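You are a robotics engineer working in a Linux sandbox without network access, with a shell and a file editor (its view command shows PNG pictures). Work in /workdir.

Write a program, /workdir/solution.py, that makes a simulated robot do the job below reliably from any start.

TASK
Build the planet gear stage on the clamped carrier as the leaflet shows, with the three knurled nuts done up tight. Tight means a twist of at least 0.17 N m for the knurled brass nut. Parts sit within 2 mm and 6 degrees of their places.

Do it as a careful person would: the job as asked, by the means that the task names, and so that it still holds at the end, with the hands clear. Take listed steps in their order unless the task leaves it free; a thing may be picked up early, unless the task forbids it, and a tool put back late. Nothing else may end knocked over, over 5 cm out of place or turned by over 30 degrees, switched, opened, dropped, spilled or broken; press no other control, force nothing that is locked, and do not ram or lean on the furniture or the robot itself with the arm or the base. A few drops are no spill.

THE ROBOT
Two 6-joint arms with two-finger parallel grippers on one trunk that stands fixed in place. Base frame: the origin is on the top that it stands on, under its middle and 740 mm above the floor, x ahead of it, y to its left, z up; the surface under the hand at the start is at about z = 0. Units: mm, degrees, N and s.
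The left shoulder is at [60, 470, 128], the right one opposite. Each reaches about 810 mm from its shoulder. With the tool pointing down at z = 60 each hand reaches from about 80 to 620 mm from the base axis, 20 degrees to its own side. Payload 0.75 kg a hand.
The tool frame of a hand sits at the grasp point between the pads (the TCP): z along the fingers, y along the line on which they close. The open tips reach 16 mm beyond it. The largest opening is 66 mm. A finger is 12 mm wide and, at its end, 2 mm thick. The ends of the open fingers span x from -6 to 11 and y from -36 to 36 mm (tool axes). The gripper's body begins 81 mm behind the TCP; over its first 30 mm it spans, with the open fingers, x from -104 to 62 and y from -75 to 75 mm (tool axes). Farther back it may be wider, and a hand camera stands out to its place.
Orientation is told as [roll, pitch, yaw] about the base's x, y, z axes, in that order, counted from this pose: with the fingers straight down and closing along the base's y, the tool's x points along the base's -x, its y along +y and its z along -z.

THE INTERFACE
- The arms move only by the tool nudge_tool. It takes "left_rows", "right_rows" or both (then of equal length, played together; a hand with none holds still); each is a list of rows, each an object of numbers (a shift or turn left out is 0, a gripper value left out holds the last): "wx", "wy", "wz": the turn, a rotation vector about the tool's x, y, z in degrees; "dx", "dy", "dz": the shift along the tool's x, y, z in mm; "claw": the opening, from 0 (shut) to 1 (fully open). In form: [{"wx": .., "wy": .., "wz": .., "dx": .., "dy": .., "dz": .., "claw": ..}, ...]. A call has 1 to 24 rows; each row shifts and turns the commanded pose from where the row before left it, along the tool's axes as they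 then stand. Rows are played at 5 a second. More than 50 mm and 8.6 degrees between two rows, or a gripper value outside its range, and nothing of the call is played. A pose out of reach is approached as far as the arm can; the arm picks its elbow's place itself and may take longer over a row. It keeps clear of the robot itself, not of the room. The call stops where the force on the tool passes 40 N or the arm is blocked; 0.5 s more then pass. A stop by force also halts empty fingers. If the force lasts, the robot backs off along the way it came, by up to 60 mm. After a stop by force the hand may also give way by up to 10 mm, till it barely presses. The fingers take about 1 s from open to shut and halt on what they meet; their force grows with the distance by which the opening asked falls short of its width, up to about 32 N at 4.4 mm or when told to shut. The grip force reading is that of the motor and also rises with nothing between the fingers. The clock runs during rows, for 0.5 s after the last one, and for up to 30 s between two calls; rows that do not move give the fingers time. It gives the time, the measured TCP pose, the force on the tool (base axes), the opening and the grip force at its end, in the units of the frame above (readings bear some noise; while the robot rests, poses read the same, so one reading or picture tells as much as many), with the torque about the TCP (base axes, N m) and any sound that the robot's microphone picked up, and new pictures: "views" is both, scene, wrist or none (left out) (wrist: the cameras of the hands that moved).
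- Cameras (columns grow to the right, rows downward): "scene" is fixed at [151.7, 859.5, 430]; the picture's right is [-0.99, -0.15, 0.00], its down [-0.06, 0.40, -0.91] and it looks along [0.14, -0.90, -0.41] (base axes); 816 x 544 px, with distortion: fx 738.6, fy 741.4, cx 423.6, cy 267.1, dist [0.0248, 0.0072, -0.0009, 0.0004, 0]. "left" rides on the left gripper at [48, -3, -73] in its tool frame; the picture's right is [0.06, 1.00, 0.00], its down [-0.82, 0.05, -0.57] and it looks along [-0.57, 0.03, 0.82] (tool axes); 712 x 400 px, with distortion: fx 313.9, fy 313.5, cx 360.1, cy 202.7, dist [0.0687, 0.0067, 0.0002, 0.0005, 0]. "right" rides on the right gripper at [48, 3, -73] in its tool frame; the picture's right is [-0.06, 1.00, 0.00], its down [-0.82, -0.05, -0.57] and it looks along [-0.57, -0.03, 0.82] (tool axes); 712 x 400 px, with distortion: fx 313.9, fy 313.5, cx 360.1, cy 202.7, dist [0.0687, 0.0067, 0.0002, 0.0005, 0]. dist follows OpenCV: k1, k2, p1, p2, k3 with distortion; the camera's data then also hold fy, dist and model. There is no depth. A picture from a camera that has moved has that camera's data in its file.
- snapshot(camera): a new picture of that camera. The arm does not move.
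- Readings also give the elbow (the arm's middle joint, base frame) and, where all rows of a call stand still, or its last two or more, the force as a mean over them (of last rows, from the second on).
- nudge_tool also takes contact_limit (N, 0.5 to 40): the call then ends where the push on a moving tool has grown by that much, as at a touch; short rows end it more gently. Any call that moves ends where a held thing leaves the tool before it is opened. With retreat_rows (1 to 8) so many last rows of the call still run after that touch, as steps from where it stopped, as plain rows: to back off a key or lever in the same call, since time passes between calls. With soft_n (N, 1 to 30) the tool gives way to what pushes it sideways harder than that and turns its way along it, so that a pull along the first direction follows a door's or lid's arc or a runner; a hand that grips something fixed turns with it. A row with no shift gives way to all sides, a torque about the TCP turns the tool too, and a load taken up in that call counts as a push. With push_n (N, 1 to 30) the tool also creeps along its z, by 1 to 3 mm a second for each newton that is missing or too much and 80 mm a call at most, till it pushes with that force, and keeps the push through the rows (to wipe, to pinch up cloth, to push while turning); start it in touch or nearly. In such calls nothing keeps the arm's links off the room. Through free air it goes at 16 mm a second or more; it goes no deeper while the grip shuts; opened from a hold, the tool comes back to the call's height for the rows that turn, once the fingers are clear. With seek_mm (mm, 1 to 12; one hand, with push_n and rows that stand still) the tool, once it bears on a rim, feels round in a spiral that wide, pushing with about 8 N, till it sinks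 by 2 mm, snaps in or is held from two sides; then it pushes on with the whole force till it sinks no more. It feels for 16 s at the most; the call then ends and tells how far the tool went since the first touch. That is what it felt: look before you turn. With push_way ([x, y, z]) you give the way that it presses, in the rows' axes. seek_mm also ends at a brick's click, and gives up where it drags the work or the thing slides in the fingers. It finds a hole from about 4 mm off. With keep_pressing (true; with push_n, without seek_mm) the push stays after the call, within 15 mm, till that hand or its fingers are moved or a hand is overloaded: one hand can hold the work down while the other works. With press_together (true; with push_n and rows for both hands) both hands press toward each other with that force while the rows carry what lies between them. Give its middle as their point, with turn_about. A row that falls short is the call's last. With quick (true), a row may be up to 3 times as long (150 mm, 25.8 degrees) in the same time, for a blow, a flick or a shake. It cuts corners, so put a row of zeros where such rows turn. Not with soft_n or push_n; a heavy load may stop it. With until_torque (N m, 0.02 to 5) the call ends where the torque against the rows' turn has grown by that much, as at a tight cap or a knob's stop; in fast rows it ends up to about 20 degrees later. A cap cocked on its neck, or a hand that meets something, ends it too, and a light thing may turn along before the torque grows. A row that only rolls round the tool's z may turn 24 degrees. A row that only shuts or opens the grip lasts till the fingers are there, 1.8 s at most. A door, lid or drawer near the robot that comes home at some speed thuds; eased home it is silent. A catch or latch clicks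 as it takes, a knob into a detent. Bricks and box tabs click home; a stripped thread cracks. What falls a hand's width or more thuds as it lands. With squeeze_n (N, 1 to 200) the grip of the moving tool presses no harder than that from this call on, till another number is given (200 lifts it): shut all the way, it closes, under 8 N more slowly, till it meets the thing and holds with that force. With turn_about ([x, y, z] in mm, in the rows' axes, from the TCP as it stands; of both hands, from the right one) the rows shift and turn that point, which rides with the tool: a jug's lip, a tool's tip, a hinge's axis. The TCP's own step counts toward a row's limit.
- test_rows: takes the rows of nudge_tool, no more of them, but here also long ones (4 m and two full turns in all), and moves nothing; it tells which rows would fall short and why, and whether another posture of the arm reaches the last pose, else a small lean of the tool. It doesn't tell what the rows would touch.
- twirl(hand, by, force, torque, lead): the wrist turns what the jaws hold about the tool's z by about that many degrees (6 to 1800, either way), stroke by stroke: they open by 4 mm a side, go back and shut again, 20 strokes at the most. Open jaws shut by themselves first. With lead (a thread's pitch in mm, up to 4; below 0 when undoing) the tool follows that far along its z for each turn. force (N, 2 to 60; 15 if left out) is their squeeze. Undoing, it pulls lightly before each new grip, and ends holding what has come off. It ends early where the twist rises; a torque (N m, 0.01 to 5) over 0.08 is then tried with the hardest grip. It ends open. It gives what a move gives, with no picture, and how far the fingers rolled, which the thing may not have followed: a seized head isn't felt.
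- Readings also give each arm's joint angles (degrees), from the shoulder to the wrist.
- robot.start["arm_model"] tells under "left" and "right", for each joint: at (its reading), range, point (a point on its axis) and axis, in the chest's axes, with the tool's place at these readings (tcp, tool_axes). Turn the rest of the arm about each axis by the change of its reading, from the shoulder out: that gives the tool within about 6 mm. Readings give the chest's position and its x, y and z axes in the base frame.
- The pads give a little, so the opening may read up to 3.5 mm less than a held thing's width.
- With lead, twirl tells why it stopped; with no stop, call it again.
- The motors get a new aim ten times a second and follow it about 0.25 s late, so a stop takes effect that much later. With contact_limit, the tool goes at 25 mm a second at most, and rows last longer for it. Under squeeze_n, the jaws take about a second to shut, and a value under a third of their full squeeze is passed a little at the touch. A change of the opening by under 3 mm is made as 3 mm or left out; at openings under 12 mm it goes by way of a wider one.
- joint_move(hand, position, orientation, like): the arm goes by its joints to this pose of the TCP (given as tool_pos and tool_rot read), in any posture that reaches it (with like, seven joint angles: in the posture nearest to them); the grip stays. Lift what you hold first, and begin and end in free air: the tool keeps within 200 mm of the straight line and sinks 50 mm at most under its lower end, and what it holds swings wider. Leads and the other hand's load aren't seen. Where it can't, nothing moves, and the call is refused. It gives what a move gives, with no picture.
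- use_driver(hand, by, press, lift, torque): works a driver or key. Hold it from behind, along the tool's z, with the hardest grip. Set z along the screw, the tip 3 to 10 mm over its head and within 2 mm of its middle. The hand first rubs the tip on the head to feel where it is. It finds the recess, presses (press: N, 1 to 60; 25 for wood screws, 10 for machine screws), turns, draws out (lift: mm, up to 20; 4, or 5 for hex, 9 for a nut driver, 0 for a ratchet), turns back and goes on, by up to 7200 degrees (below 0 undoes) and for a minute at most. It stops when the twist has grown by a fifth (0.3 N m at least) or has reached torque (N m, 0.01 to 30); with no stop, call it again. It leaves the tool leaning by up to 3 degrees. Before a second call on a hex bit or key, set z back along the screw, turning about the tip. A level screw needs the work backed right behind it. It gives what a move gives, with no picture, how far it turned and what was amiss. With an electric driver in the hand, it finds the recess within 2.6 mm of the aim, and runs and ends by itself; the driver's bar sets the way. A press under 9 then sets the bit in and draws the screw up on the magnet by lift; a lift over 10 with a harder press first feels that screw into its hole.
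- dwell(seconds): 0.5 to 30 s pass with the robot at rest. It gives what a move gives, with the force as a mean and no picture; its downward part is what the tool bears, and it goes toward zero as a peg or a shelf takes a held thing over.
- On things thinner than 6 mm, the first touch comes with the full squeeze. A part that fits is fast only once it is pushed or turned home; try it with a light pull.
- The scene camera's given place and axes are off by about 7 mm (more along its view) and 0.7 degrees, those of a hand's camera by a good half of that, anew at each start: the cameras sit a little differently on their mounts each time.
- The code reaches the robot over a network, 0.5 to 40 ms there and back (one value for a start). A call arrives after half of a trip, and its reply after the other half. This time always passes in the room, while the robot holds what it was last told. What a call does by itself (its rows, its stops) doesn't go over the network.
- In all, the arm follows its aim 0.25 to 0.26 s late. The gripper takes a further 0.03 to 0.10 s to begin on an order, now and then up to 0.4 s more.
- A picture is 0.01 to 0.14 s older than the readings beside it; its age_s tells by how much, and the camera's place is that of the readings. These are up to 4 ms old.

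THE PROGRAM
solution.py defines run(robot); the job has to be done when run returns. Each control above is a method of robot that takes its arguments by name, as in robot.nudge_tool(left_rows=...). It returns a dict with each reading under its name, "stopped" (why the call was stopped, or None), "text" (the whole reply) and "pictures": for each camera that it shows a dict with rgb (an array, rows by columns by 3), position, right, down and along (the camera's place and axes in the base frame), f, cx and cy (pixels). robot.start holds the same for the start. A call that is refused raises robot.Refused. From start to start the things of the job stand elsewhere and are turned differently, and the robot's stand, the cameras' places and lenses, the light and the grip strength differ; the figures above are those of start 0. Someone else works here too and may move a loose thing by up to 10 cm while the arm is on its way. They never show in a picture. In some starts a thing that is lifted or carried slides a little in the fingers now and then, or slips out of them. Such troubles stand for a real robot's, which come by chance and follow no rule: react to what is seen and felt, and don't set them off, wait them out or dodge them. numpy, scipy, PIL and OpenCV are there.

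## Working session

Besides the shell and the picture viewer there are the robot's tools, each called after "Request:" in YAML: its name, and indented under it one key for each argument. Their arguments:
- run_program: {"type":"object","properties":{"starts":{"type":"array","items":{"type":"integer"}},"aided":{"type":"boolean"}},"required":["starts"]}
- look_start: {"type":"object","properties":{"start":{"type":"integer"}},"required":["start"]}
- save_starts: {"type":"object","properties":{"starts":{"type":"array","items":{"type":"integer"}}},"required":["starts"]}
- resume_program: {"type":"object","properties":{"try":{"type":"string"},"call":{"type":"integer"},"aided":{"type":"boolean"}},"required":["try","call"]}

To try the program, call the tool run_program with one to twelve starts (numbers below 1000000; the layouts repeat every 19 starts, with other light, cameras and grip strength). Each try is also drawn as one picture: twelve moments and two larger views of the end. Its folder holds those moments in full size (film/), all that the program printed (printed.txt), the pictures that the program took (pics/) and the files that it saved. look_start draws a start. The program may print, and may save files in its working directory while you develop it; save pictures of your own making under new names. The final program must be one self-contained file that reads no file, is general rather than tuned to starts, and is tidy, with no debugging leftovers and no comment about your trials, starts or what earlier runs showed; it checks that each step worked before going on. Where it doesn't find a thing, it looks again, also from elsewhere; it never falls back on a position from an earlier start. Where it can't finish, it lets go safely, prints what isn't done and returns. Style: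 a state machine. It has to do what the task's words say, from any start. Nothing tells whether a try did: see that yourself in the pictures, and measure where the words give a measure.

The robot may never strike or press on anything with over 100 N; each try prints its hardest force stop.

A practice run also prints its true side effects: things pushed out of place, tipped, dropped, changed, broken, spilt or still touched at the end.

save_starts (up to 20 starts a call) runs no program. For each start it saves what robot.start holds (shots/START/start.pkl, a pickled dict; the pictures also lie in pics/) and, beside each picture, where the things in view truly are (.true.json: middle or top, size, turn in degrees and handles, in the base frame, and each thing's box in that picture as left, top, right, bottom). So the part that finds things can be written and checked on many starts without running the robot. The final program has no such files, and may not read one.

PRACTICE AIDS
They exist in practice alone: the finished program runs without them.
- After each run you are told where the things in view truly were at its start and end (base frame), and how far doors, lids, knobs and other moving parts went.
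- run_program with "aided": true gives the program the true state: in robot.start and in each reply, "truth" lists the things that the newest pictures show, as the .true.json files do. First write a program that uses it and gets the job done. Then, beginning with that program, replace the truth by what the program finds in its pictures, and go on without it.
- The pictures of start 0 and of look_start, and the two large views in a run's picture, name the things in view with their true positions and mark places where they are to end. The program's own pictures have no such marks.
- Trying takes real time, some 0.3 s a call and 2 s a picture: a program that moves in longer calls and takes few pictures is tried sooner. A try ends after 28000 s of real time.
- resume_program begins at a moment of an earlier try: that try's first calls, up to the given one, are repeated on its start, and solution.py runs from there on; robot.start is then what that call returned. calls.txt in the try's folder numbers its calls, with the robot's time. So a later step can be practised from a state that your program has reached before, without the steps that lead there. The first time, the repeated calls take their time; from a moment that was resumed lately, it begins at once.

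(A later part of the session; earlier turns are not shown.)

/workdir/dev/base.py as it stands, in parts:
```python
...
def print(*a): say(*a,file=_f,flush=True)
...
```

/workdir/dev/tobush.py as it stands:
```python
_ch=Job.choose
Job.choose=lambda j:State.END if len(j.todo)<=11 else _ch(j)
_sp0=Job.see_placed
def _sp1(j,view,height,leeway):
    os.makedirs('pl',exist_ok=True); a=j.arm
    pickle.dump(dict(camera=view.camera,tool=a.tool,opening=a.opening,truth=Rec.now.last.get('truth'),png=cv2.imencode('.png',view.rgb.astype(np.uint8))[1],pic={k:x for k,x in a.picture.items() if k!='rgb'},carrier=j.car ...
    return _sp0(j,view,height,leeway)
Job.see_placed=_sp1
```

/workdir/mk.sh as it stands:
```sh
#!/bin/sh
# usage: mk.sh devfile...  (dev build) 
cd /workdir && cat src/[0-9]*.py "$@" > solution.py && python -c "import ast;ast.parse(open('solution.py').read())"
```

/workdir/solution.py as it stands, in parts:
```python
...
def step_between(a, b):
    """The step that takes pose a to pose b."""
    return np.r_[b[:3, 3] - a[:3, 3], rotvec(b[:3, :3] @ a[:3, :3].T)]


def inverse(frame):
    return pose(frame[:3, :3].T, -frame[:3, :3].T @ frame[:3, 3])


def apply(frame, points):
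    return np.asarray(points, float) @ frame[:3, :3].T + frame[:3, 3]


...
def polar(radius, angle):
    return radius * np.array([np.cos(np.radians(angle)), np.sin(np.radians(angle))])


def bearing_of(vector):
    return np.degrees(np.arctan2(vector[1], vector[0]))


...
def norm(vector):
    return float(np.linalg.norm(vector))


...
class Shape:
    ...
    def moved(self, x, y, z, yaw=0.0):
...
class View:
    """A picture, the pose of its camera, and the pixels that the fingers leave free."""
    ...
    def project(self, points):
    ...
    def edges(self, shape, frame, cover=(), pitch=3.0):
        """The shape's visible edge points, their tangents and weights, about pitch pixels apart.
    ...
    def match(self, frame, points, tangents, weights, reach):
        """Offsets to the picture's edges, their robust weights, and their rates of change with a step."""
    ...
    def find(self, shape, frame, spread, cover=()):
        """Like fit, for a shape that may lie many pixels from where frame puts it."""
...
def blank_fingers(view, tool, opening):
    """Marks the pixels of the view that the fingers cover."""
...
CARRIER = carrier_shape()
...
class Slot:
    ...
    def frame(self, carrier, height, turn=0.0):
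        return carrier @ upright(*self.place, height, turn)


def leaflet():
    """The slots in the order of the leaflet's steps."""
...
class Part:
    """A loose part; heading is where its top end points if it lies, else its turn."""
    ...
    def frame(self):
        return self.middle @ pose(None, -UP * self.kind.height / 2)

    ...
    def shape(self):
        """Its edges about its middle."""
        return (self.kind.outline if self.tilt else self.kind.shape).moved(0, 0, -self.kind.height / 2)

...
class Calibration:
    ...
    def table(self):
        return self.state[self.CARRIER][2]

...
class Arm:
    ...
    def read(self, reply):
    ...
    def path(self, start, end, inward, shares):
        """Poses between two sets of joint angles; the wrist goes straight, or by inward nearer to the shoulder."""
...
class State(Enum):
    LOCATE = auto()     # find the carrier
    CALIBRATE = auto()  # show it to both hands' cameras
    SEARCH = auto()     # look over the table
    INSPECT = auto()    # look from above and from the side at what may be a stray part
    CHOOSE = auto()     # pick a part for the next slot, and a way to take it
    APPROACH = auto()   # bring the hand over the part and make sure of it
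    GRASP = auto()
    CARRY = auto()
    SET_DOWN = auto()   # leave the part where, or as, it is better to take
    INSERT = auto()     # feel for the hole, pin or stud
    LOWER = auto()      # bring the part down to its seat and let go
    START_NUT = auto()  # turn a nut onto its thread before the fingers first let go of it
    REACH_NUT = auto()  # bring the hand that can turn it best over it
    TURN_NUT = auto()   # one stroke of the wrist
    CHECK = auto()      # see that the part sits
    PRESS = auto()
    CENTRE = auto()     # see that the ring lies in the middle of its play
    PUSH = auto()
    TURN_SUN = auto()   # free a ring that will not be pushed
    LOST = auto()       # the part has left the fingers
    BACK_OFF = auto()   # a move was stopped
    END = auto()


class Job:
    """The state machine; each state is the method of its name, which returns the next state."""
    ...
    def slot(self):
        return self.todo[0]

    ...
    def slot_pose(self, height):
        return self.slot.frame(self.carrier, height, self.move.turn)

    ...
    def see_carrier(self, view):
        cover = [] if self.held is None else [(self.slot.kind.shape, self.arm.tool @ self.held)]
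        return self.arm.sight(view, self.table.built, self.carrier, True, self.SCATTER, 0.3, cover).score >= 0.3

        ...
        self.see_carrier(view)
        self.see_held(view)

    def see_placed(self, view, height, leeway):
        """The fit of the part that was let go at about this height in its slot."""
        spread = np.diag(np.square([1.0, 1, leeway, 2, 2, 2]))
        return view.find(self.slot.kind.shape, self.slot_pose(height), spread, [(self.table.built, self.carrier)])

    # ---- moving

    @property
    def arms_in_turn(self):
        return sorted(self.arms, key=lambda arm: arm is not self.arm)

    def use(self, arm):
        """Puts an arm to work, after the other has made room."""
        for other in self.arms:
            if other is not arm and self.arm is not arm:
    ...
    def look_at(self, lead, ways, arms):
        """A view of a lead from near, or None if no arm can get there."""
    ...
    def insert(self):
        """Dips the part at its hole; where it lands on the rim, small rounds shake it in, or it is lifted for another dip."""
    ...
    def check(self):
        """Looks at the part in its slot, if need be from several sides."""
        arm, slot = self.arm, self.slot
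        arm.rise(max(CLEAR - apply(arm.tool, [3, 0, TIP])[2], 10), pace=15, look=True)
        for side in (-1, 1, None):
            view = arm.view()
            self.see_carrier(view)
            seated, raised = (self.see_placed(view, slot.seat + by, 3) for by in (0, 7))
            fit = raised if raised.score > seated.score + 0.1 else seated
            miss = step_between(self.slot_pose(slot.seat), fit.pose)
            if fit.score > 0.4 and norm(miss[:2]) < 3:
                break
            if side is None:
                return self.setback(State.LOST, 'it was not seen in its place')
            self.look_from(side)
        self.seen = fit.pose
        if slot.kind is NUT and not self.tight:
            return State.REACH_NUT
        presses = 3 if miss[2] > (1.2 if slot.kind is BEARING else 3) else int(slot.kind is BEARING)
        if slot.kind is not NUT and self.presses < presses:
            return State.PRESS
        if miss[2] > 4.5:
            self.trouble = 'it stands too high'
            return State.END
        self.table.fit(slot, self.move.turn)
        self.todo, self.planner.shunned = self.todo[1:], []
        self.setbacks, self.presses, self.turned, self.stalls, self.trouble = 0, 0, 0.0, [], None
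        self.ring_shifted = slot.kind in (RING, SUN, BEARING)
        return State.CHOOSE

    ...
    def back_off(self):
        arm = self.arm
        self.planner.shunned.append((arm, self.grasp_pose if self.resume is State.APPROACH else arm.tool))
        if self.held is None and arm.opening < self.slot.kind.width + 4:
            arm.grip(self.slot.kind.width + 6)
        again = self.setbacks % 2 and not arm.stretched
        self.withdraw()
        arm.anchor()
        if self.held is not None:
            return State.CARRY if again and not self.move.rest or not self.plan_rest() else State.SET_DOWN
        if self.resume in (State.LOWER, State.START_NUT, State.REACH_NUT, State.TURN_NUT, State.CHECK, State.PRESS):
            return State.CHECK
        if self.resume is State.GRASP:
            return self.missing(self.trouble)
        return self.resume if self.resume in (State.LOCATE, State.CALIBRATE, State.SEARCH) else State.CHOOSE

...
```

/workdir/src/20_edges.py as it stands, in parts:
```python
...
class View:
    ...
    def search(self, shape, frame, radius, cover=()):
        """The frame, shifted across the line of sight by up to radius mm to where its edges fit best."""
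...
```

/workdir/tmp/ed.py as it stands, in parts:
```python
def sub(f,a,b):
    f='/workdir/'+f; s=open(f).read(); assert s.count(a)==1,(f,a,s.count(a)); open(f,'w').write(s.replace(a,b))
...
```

```bash
cd /workdir; cat > tmp/pl1.py <<'E'
import pickle,sys,glob
exec(open('solution.py').read())
np.set_printoptions(precision=1,suppress=True,linewidth=200)
def load(f):
    d=pickle.load(open(f,'rb')); pic=dict(d['pic'],rgb=cv2.imdecode(d['png'],1)); v=View(pic); v.camera=d['camera']; blank_fingers(v,d['tool'],d['opening']); return d,v
rows=[]
for n in (87,102,108):
    d,v=load('runs/045_start220/pl/%04d.pkl'%n); sl=leaflet(); k=16-d['todo']; slot=sl[k]
    built=CARRIER
    for s in sl[:k]: built=built+s.kind.shape.moved(*s.place,s.seat,0)
    cover=[(built,d['carrier'])]; spread=np.diag(np.square([1.0,1,3,2,2,2]))
    home=slot.frame(d['carrier'],slot.seat)
    fits=[v.find(slot.kind.shape,slot.frame(d['carrier'],slot.seat+by),spread,cover) for by in (0,7)]
    c=v.project(apply(home,[0,0,12])).astype(int); tiles=[]
    for fr in (None,home,fits[0].pose,fits[1].pose):
        im=(255*(np.clip(v.rgb[...,::-1],0,255)/255)**.6).astype(np.uint8); x0,y0=c[0]-40,max(c[1]-45,0); im=cv2.resize(im[y0:y0+80,x0:x0+80],None,fx=5,fy=5,interpolation=cv2.INTER_CUBIC)
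        if fr is not None:
            p,t,w=v.edges(slot.kind.shape,fr,cover); off,tr,_=v.match(fr,p,t,w,2)
            for (u,vv),q in zip((v.project(apply(fr,p))-(x0,y0)+.5)*5,tr/w): cv2.circle(im,(int(u),int(vv)),2,(0,255,0) if q>.4 else (0,0,255),-1)
        tiles.append(im)
    rows.append(np.hstack(tiles)); print(n,[(round(f.score,2),step_between(home,f.pose)) for f in fits],'eye',apply(inverse(home),v.eye))
cv2.imwrite('tmp/pl1.png',np.vstack(rows))
E
python tmp/pl1.py
```

```text
87 [(0.51, array([-0.2,  0.1,  0.9,  0.3,  0.3, -0. ])), (0.56, array([-0.4,  0.8,  4.3, -0.3,  0.3,  0. ]))] eye [ -5.9  52.3 167. ]
102 [(0.56, array([ 0.1, -0.2,  0.8,  0.4,  0.3, -0. ])), (0.74, array([-0.9,  0.1,  5.7, -0. ,  0.6,  0. ]))] eye [-23.8  -0.1 178.1]
108 [(0.67, array([-0.5, -0.3,  2.4, -0. ,  0.2,  0. ])), (0.76, array([-0.9, -0.4,  5.9, -0.1,  0.8, -0. ]))] eye [-20.8  -1.5 180.5]
```

View /workdir/tmp/pl1.png

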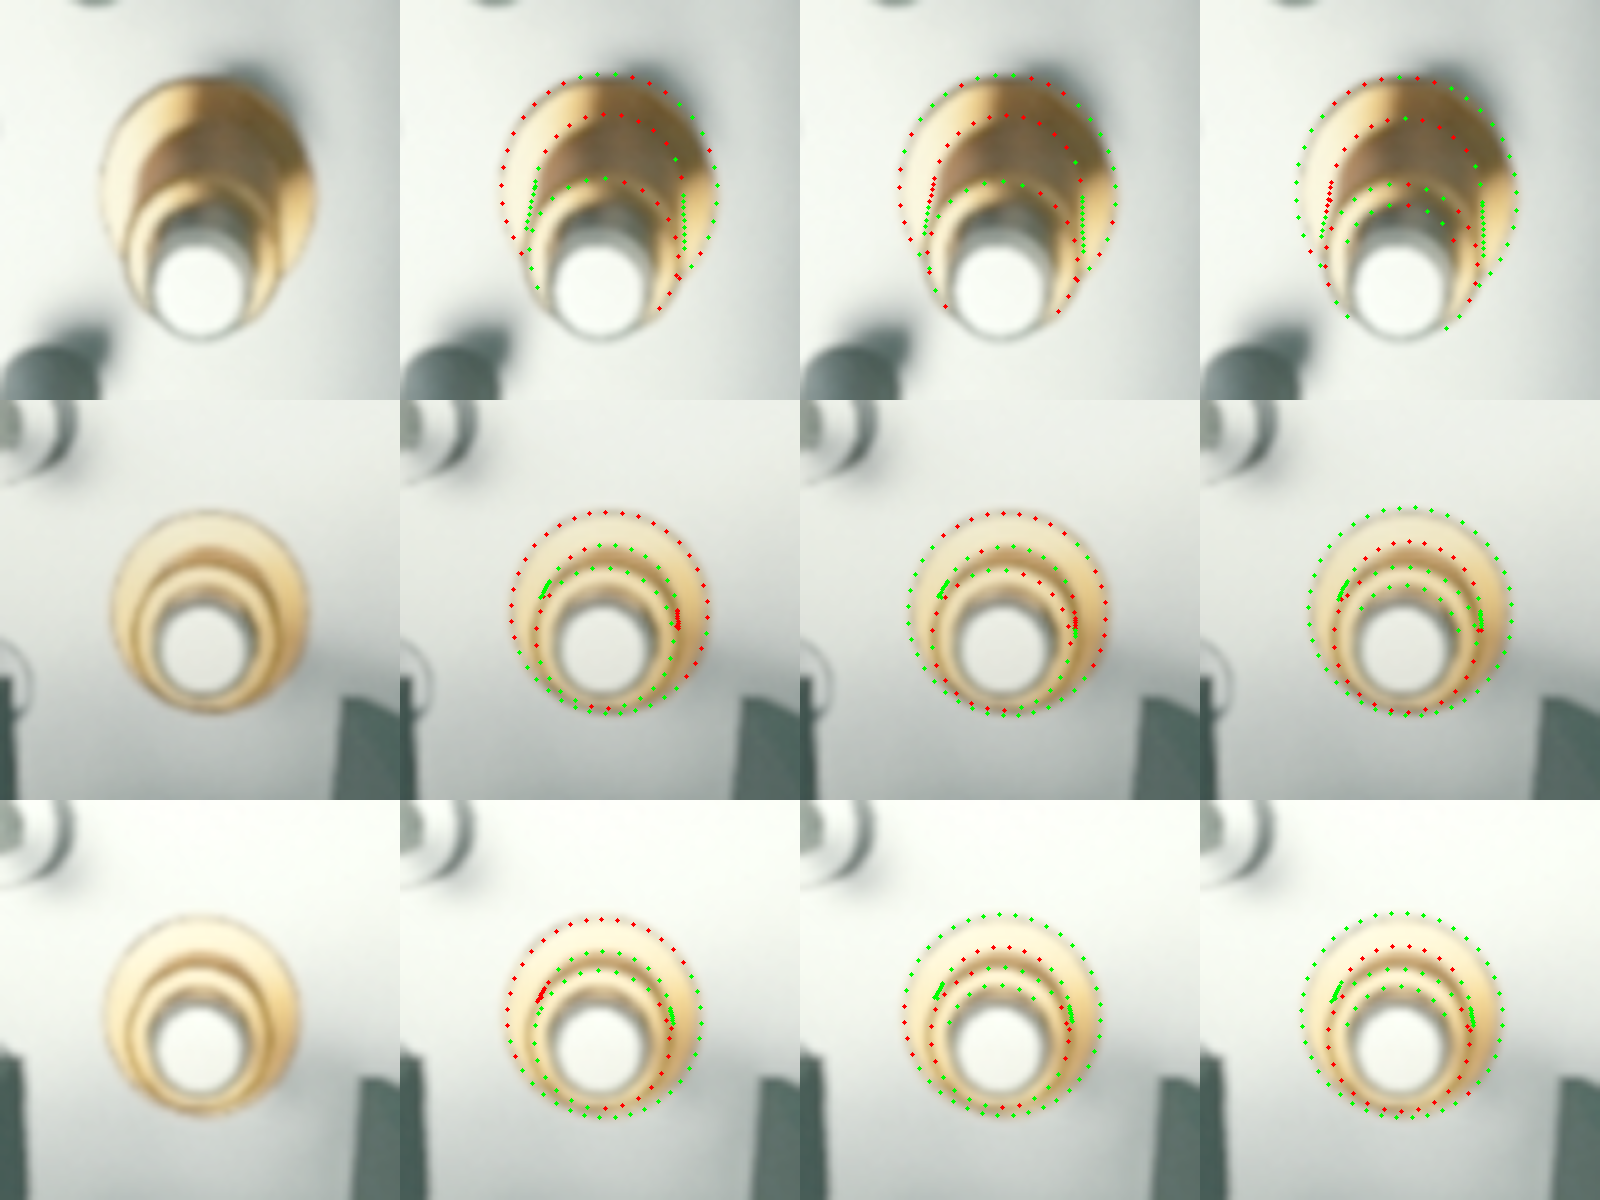

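```bash
cd /workdir; cat > tmp/pl2.py <<'E'
import glob,re,collections,numpy as np
rows=collections.defaultdict(list)
names='pin pin pin bush bush bush planet planet planet ring sun plate bearing nut nut nut'.split()
for f in sorted(glob.glob('runs/*/out.txt')):
    if int(f.split('/')[1][:3])<20: continue
    L=open(f).read().split('\n')
    for i,l in enumerate(L):
        m=re.search(r'STATE CHECK (\d+)',l)
        if not m: continue
        k=int(m[1]); P=[]; nxt=''
        for x in L[i+1:i+14]:
            if 'STATE' in x: nxt=x.split()[3]; break
            q=re.search(r'placed ([\d.]+) n(\d+) \[([^\]]*)\] ?(.*)',x)
            if q: P.append((float(q[1]),float(q[3].split()[2]),q[4]))
        if len(P)>=2 and k<16: rows[names[k]].append((f.split('/')[1],l.split()[0],P[-2],P[-1],nxt))
for k,R in rows.items():
    odd=[r for r in R if (r[3] if r[3][0]>r[2][0]+.1 else r[2])[1]>(1.2 if k=='bearing' else 3)]
    print(k,len(R),'high',len(odd))
    if k not in('nut',):
        for r in odd[:25]: print('   ',r[0],r[1],r[2][:2],r[3][:2],r[3][2][-40:],r[4])
E
python tmp/pl2.py
```

```text
planet 68 high 0
ring 25 high 0
sun 30 high 2
    020_start116 268 (0.59, 3.7) (0.56, 4.3) TRUE [249.   0.] [58.0, 80.0] t0 y20.0 REACH_NUT
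    020_start119 148 (0.12, 11.5) (0.09, 3.3)  LOST
bearing 40 high 15
    021_start134 240 (0.52, 2.3) (0.51, 3.7) TRUE [136. -26.] [57.0, 68.0] t4 y-163.0 CHOOSE
    021_start135 269 (0.56, 3.2) (0.55, 3.8) TRUE [234. -26.] [59.0, 68.0] t2 y-123.0 PRESS
    021_start136 259 (0.64, 4.7) (0.63, 5.5) RUE [ 334. -126.] [59.0, 68.0] t2 y141.0 PRESS
    021_start141 266 (0.64, 3.1) (0.61, 4.2) TRUE [385.  25.] [58.0, 68.0] t3 y-49.0 PRESS
    022_start140 246 (0.31, 2.6) (0.33, 8.3) TRUE [334.  74.] [58.0, 79.0] t22 y101.0 LOST
    024_start143 567 (0.78, 2.7) (0.78, 3.4) TRUE [335. -25.] [58.0, 68.0] t3 y94.0 CENTRE
    024_start147 409 (0.56, 2.4) (0.56, 3.3) TRUE [335.  75.] [58.0, 68.0] t4 y177.0 CENTRE
    025_start143 567 (0.76, 2.7) (0.76, 3.5) TRUE [335. -25.] [58.0, 68.0] t3 y94.0 PRESS
    026_start143 567 (0.72, 2.9) (0.73, 3.7) TRUE [335. -25.] [58.0, 68.0] t3 y94.0 PRESS
    027_start145 271 (0.7, 3.9) (0.69, 4.6) TRUE [285. -75.] [58.0, 68.0] t3 y-60.0 PRESS
    032_start164 253 (0.6, 3.1) (0.59, 4.7) TRUE [285. -76.] [57.0, 68.0] t4 y116.0 PRESS
    032_start165 266 (0.65, 3.5) (0.65, 4.3) TRUE [334. -25.] [59.0, 68.0] t2 y62.0 PRESS
    032_start167 240 (0.62, 2.8) (0.61, 3.7) TRUE [285.  25.] [59.0, 68.0] t2 y-171.0 PRESS
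    033_start152 237 (0.64, 3.1) (0.64, 3.6) TRUE [335. -24.] [58.0, 68.0] t4 y76.0 PRESS
    033_start168 219 (0.66, 3.2) (0.66, 3.9) TRUE [385.  25.] [58.0, 68.0] t3 y94.0 PRESS
nut 54 high 2
plate 23 high 0
pin 74 high 0
bush 72 high 3
    024_start143 93 (0.64, 2.1) (0.75, 5.3) TRUE [321.  -2.] [24.0, 43.0] t0 y-99.0 PRESS
    024_start146 311 (0.56, 1.7) (0.67, 4.0) TRUE [322. -48.] [24.0, 43.0] t0 y137.0 PRESS
    045_start220 101 (0.57, 1.6) (0.73, 5.7) TRUE [372.  49.] [24.0, 43.0] t0 y-12.0 PRESS
```

```bash
cd /workdir; grep -n "def overlook" -A26 src/70_plan.py; grep -n "^class Part" -B2 -A40 src/45_spotting.py | head -70; ls runs/045_start220/ck_*; cat tmp/ed.py
```

```text
208:    def overlook(self, place, ways, arms):
209-        """The arm and the pose from which a camera looks at a place from near, about along one of these ways, if any can."""
210-        turns = np.array([rot([0, 0, heading]) @ TOOL_DOWN @ rot([0, lean, 0])
211-                          for heading in range(0, 360, 15) for lean in range(-40, 31, 10)])
212-        amiss, options = np.degrees(np.arccos((turns @ GAZE @ unit(np.array(ways)).T).max(-1))), []
213-        for rank, arm in enumerate(arms):
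214-            tools = np.array([pose(turn, place - turn @ (arm.mount[:3, 3] + 200 * GAZE)) for turn in turns])
215-            costs = self.strain(arm, tools, 0) / 2 + self.body_cost(tools, self.table.relief()) + amiss / 10
216-            options.append((costs.min() + 0.7 * rank, arm, tools[costs.argmin()]))
217-        cost, arm, tool = min(options, key=lambda option: option[0])
218-        return (arm, tool) if np.isfinite(cost) else (None, None)
219-
220-    def inward(self, arm, target, points):
221-        """How far the arm should draw in on its way to a pose, for the sake of these points of the hand."""
222-        def cost(inward):
223-            tools = np.array(arm.path(arm.angles, arm.joints_for(target), inward, np.linspace(0, 1, 16)))
224-            past = np.clip(-arm.chain.margins(arm.chain.solve(tools)).min(), 0, 10)
225-            return self.table.crowding(relief, apply_all(tools, points)).sum() + 3 * past + inward / 100
226-
227-        relief = self.table.relief()
228-        return min((0, 70, 150), key=cost)
229-
230-
2-
3-@dataclass(eq=False)
4:class Part:
5-    """A loose part; heading is where its top end points if it lies, else its turn."""
6-
7-    kind: Kind
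8-    tilt: float
9-    place: np.ndarray
10-    heading: float = 0.0
11-    score: float = 0.0
12-    level: float = 0.0      # how high over the table it rests
13-    sure: bool = False      # it is known to be a thing of its own, however near to others
14-    cant: tuple = (0, 0)    # the turn about x and y by which a broad part is propped askew
15-
16-    @property
17-    def middle(self):
18-        rest = self.kind.rest(self.tilt) @ pose(None, UP * self.kind.height / 2)
19-        return stepped(upright(*self.place, self.level, self.heading) @ rest, np.r_[0, 0, 0, self.cant, 0])
20-
21-    @property
22-    def frame(self):
23-        return self.middle @ pose(None, -UP * self.kind.height / 2)
24-
25-    @property
26-    def perched(self):
27-        return self.kind.broad and self.level != 0
28-
29-    @property
30-    def shape(self):
31-        """Its edges about its middle."""
32-        return (self.kind.outline if self.tilt else self.kind.shape).moved(0, 0, -self.kind.height / 2)
33-
34-    @property
35-    def lying(self):
36-        return self.tilt % 180 != 0
37-
38-    @property
39-    def period(self):
40-        """The change of heading after which it is the same again; 0 if any will do."""
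41-        return (180 if self.kind.reversible else 360) if self.lying else self.kind.period
42-
43-    def span(self, hold):
44-        """How wide the fingers must open to pass it."""
runs/045_start220/ck_101.pkl
runs/045_start220/ck_107.pkl
runs/045_start220/ck_108.pkl
runs/045_start220/ck_29.pkl
runs/045_start220/ck_34.pkl
runs/045_start220/ck_41.pkl
runs/045_start220/ck_42.pkl
runs/045_start220/ck_48.pkl
runs/045_start220/ck_55.pkl
runs/045_start220/ck_56.pkl
runs/045_start220/ck_62.pkl
runs/045_start220/ck_70.pkl
runs/045_start220/ck_71.pkl
runs/045_start220/ck_77.pkl
runs/045_start220/ck_86.pkl
runs/045_start220/ck_87.pkl
runs/045_start220/ck_92.pkl
def sub(f,a,b):
    f='/workdir/'+f; s=open(f).read(); assert s.count(a)==1,(f,a,s.count(a)); open(f,'w').write(s.replace(a,b))
def between(f,a,b,new):
    f='/workdir/'+f; s=open(f).read(); assert s.count(a)==1,(f,a,s.count(a)); i=s.index(a); j=s.index(b,i); open(f,'w').write(s[:i]+new+s[j:])
J,A,P,T,S,SH,E,K='src/80_job.py','src/60_arm.py','src/70_plan.py','src/65_table.py','src/45_spotting.py','src/40_shapes.py','src/20_edges.py','src/50_kinematics.py'
```

```bash
cd /workdir; python - <<'E'
import sys; sys.path.insert(0,'tmp')
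from ed import *
sub(J,"""    PRESS = auto()
""","""    PRESS = auto()
    GAUGE = auto()      # look from the side at a part that still seems too high
""")
sub(J,"""    # ---- moving
""","""    def see_slot(self, view):
        \"\"\"The fit of the part in its slot, be it on its seat or well above it.\"\"\"
        seated, raised = (self.see_placed(view, self.slot.seat + by, 3) for by in (0, 7))
        return raised if raised.score > seated.score + 0.1 else seated

    # ---- moving
""")
sub(J,"""            seated, raised = (self.see_placed(view, slot.seat + by, 3) for by in (0, 7))
            fit = raised if raised.score > seated.score + 0.1 else seated
""","""            fit = self.see_slot(view)
""")
sub(J,"""        if miss[2] > 4.5:
            self.trouble = 'it stands too high'
            return State.END
        self.table.fit(slot, self.move.turn)
""","""        return State.GAUGE if miss[2] > 4.5 else self.tick_off()

    def gauge(self):
        \"\"\"From above, a part's height shows only in its size; from the side it shows plainly.\"\"\"
        slot, place = self.slot, self.slot_pose(0)[:2, 3]
        ahead = bearing_of(place - self.arm.chain.shoulder[:2])
        for side in (0, -50, 50):
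            way = np.r_[polar(1, ahead + side), -1]
            view = self.look_at(Part(slot.kind, 0, place, level=slot.seat), [way], [self.arm])
            if view and self.see_carrier(view):
                fit = self.see_slot(view)
                if fit.score > 0.35 and norm(step_between(self.slot_pose(slot.seat), fit.pose)[:3]) < 2:
                    return self.tick_off()
        self.trouble = 'it stands too high'
        return State.END

    def tick_off(self):
        \"\"\"Takes note that the slot is filled, and turns to the next.\"\"\"
        slot = self.slot
        self.table.fit(slot, self.move.turn)
""")
sub(J,"""        if self.resume in (State.LOWER, State.START_NUT, State.REACH_NUT, State.TURN_NUT, State.CHECK, State.PRESS):
""","""        if self.resume in (State.LOWER, State.START_NUT, State.REACH_NUT, State.TURN_NUT, State.CHECK, State.PRESS, State.GAUGE):
""")
E
awk 'length>130{print FILENAME":"FNR, length}' src/*.py
cat > dev/gauge.py <<'E'
def prepare(job): job.presses=3
_ck=Job.check
def _ck2(j):
    to=j.tick_off; j.tick_off=lambda:State.GAUGE
    try: return _ck(j)
    finally: del j.tick_off
Job.check=_ck2
E
echo "045_start220 107" > dev/resume.txt; ./mk.sh dev/rec.py dev/hooks.py dev/tobush.py dev/gauge.py; sed -i 's/len(j.todo)<=11/len(j.todo)<=10/' solution.py
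```

```text
(no output)
```

Request:
resume_program:
  try: "045_start220"
  call: 107
  aided: true

```text
start 220: the program ran to its end; ended at 454 s after 35 calls; force stops 0; side effects: none; picture: runs/046_start220/film.png
truly, at the start (base frame, mm): planet pin middle [276.0, 85.0, 20.0], turned 130.0 degrees; flanged bronze bush middle [496.0, 145.0, 10.0], turned -34.0 degrees; planet gear middle [360.0, 457.0, 8.0], turned 30.0 degrees; planet pin middle [529.0, 187.0, 20.0], turned -111.0 degrees; flanged bronze bush middle [564.0, 210.0, 10.0], turned 169.0 degrees; planet gear middle [400.0, 199.0, 8.0], turned -122.0 degrees; planet pin middle [359.0, 377.0, 20.0], turned -139.0 degrees; flanged bronze bush middle [565.0, 37.0, 10.0], turned 87.0 degrees; planet gear middle [518.0, 378.0, 8.0], turned -38.0 degrees; toothed ring gear middle [194.0, -319.0, 9.0], turned -125.0 degrees; sun gear shaft middle [481.0, -318.0, 27.0], turned 141.0 degrees; carrier top plate middle [376.0, -144.0, 9.0], turned -170.0 degrees; sun shaft bearing middle [247.0, -23.0, 4.0], turned -160.0 degrees; knurled brass nut middle [547.0, -75.0, 11.0], turned 12.0 degrees; knurled brass nut middle [434.0, -233.0, 11.0], turned 36.0 degrees; knurled brass nut middle [154.0, -11.0, 11.0], turned -49.0 degrees
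truly, at the end (base frame, mm): planet pin middle [412.0, 25.0, 32.0], turned 137.0 degrees; flanged bronze bush middle [412.0, 25.0, 34.0], turned -34.0 degrees; planet gear middle [360.0, 457.0, 8.0], turned 30.0 degrees; planet pin middle [372.0, 2.0, 32.0], turned 125.0 degrees; flanged bronze bush middle [372.0, 48.0, 34.0], turned -12.0 degrees; planet gear middle [400.0, 199.0, 8.0], turned -122.0 degrees; planet pin middle [372.0, 48.0, 32.0], turned -127.0 degrees; flanged bronze bush middle [372.0, 1.0, 34.0], turned 136.0 degrees; planet gear middle [518.0, 378.0, 8.0], turned -38.0 degrees; toothed ring gear middle [194.0, -319.0, 9.0], turned -125.0 degrees; sun gear shaft middle [481.0, -318.0, 27.0], turned 141.0 degrees; carrier top plate middle [376.0, -144.0, 9.0], turned -170.0 degrees; sun shaft bearing middle [247.0, -23.0, 4.0], turned -160.0 degrees; knurled brass nut middle [547.0, -75.0, 11.0], turned 12.0 degrees; knurled brass nut middle [434.0, -233.0, 11.0], turned 36.0 degrees; knurled brass nut middle [154.0, -11.0, 11.0], turned -49.0 degrees
Not done: planet, planet, planet, ring, sun, plate, bearing, nut, nut, nut. Stopped at the planet, as None.
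188 454
```

```bash
cd /workdir; ./mk.sh; md5sum solution.py; grep "STATE\|placed\|see car\|STOP\|Trace" runs/046_start220/out.txt | cut -c1-150 | sed -n '1,12p;/GAUGE 5/,$p'; python - <<'E'
import cv2,glob,numpy as np
fs=sorted(glob.glob('runs/046_start220/ov/*placed*')); print(fs)
cv2.imwrite('tmp/g.png',np.vstack([cv2.imread(f)[150:650,300:1150] for f in (fs[1],fs[-1])]))
E
diff solution.py old/solution_v9.py
```

```text
6dffa8ab095f7ffc7070ec2ac7280f76  solution.py
107 0s STATE CHECK 4
108 372s   see car 0.59 n548 [ 0.   0.  -0.1  0. ] 
108 372s   placed 0.64 n102 [-0.6 -0.3  2.4 -0.3  0.2 -0. ] TRUE [372.  48.] [24.0, 43.0] t0 y-12.0
108 372s   placed 0.74 n104 [-0.9 -0.4  5.7 -0.4  0.8  0. ] TRUE [372.  48.] [24.0, 43.0] t0 y-12.0
108 372s STATE GAUGE 4
109 376s   see car 0.59 n571 [ 0.3  0.3 -0.1 -0.1] 
109 376s   placed 0.66 n72 [-0.   0.2 -0.6 -0.5  0.   0. ] TRUE [372.  48.] [24.0, 43.0] t0 y-12.0
109 376s   placed 0.56 n76 [-0.4  0.8  0.8 -0.5 -0.   0. ] TRUE [372.  48.] [24.0, 43.0] t0 y-12.0
109 376s STATE CHOOSE 5
109 376s STATE APPROACH 5
111 384s STATE GRASP 5
116 395s STATE SET_DOWN 5
139 447s STATE GAUGE 5
140 449s   see car 0.59 n716 [ 0.   0.1  0.1 -0. ] 
140 449s   placed 0.61 n53 [-0.2  0.2 -0.6 -0.5 -0.1  0. ] TRUE [372.   1.] [24.0, 43.0] t0 y136.0
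140 449s   placed 0.62 n57 [-0.4  0.6  0.9 -0.6 -0.2  0. ] TRUE [372.   1.] [24.0, 43.0] t0 y136.0
140 449s STATE CHOOSE 6
['runs/046_start220/ov/0108_placed.jpg', 'runs/046_start220/ov/0109_placed.jpg', 'runs/046_start220/ov/0139_placed.jpg', 'runs/046_start220/ov/0140_placed.jpg']
1809d1808
<     GAUGE = auto()      # look from the side at a part that still seems too high
1969,1973d1967
<     def see_slot(self, view):
<         """The fit of the part in its slot, be it on its seat or well above it."""
<         seated, raised = (self.see_placed(view, self.slot.seat + by, 3) for by in (0, 7))
<         return raised if raised.score > seated.score + 0.1 else seated
< 
2385c2379,2380
<             fit = self.see_slot(view)
---
>             seated, raised = (self.see_placed(view, slot.seat + by, 3) for by in (0, 7))
>             fit = raised if raised.score > seated.score + 0.1 else seated
2398,2416c2393,2395
<         return State.GAUGE if miss[2] > 4.5 else self.tick_off()
< 
<     def gauge(self):
<         """From above, a part's height shows only in its size; from the side it shows plainly."""
<         slot, place = self.slot, self.slot_pose(0)[:2, 3]
<         ahead = bearing_of(place - self.arm.chain.shoulder[:2])
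<         for side in (0, -50, 50):
<             way = np.r_[polar(1, ahead + side), -1]
<             view = self.look_at(Part(slot.kind, 0, place, level=slot.seat), [way], [self.arm])
<             if view and self.see_carrier(view):
<                 fit = self.see_slot(view)
<                 if fit.score > 0.35 and norm(step_between(self.slot_pose(slot.seat), fit.pose)[:3]) < 2:
<                     return self.tick_off()
<         self.trouble = 'it stands too high'
<         return State.END
< 
<     def tick_off(self):
<         """Takes note that the slot is filled, and turns to the next."""
<         slot = self.slot
---
>         if miss[2] > 4.5:
>             self.trouble = 'it stands too high'
>             return State.END
2520c2499
<         if self.resume in (State.LOWER, State.START_NUT, State.REACH_NUT, State.TURN_NUT, State.CHECK, State.PRESS, State.GAUGE):
---
>         if self.resume in (State.LOWER, State.START_NUT, State.REACH_NUT, State.TURN_NUT, State.CHECK, State.PRESS):
```

View /workdir/tmp/g.png

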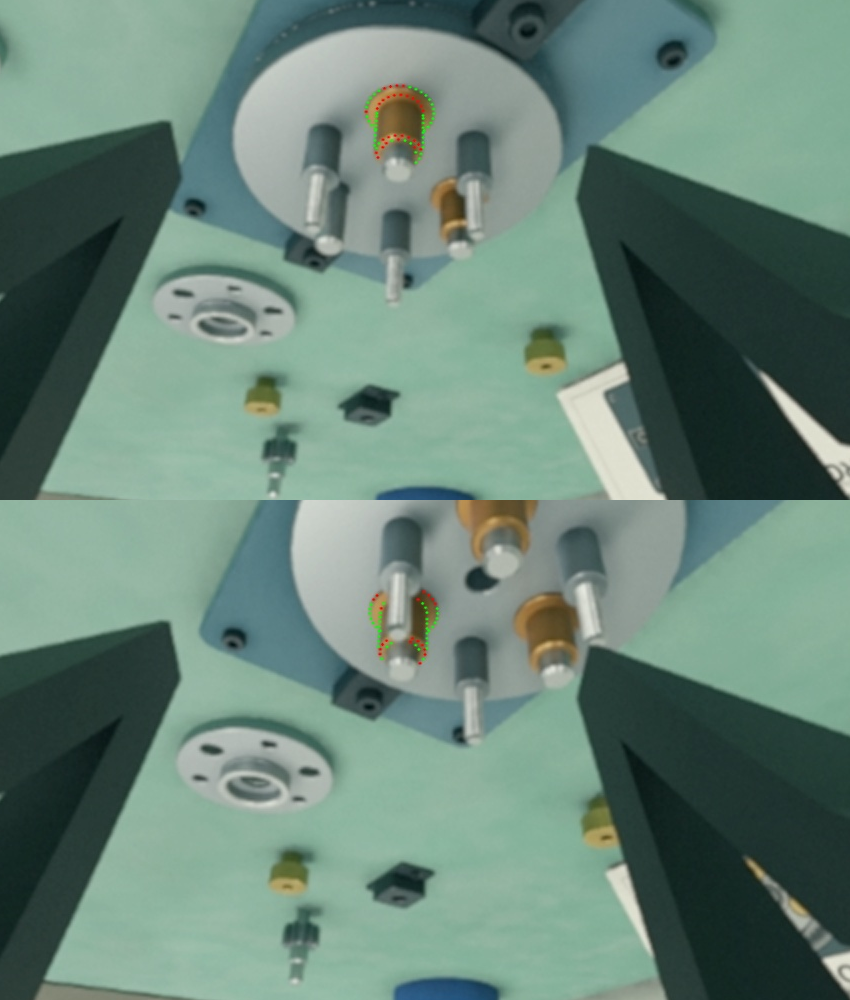

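```bash
cd /workdir; for d in runs/044_* runs/045_* runs/046_*; do echo $d $(stat -c '%y' $d/solution.py | cut -c12-19) $(stat -c '%y' $d/printed.txt | cut -c12-19) $(tail -1 $d/calls.txt); done; nproc; uptime; free -m | head -2; python - <<'E'
import time,numpy as np
t=time.time(); a=np.random.rand(600,600)
for _ in range(20): a@a
s=0
for i in range(5000000): s+=i
print(time.time()-t)
E
```

```text
runs/044_start216 07:31:49 08:32:31 725 1628.2 s nudge_tool
runs/044_start220 07:32:19 07:42:17 121 339.0 s nudge_tool
runs/044_start221 07:31:22 08:13:51 675 1449.7 s nudge_tool
runs/044_start222 07:31:16 08:35:28 780 1808.6 s nudge_tool
runs/044_start223 07:32:21 08:34:57 719 1585.7 s nudge_tool
runs/044_start224 07:31:55 08:38:01 784 1665.5 s nudge_tool
runs/044_start225 07:31:51 08:24:51 839 1790.8 s nudge_tool
runs/044_start226 07:31:20 08:12:42 638 1416.5 s nudge_tool
runs/044_start227 07:32:19 08:20:22 772 1697.3 s nudge_tool
runs/044_start228 07:31:21 08:31:02 727 1609.0 s nudge_tool
runs/044_start235 07:31:55 08:35:39 767 1678.3 s nudge_tool
runs/045_start220 10:05:02 10:15:07 110 377.2 s nudge_tool
runs/046_start220 10:17:35 10:29:29 142 454.4 s nudge_tool
2
 10:30:37 up 37 min,  0 users,  load average: 0.02, 0.04, 0.08
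               total        used        free      shared  buff/cache   available
Mem:            3984         345        3589          13         277        3639
1.8287427425384521
```

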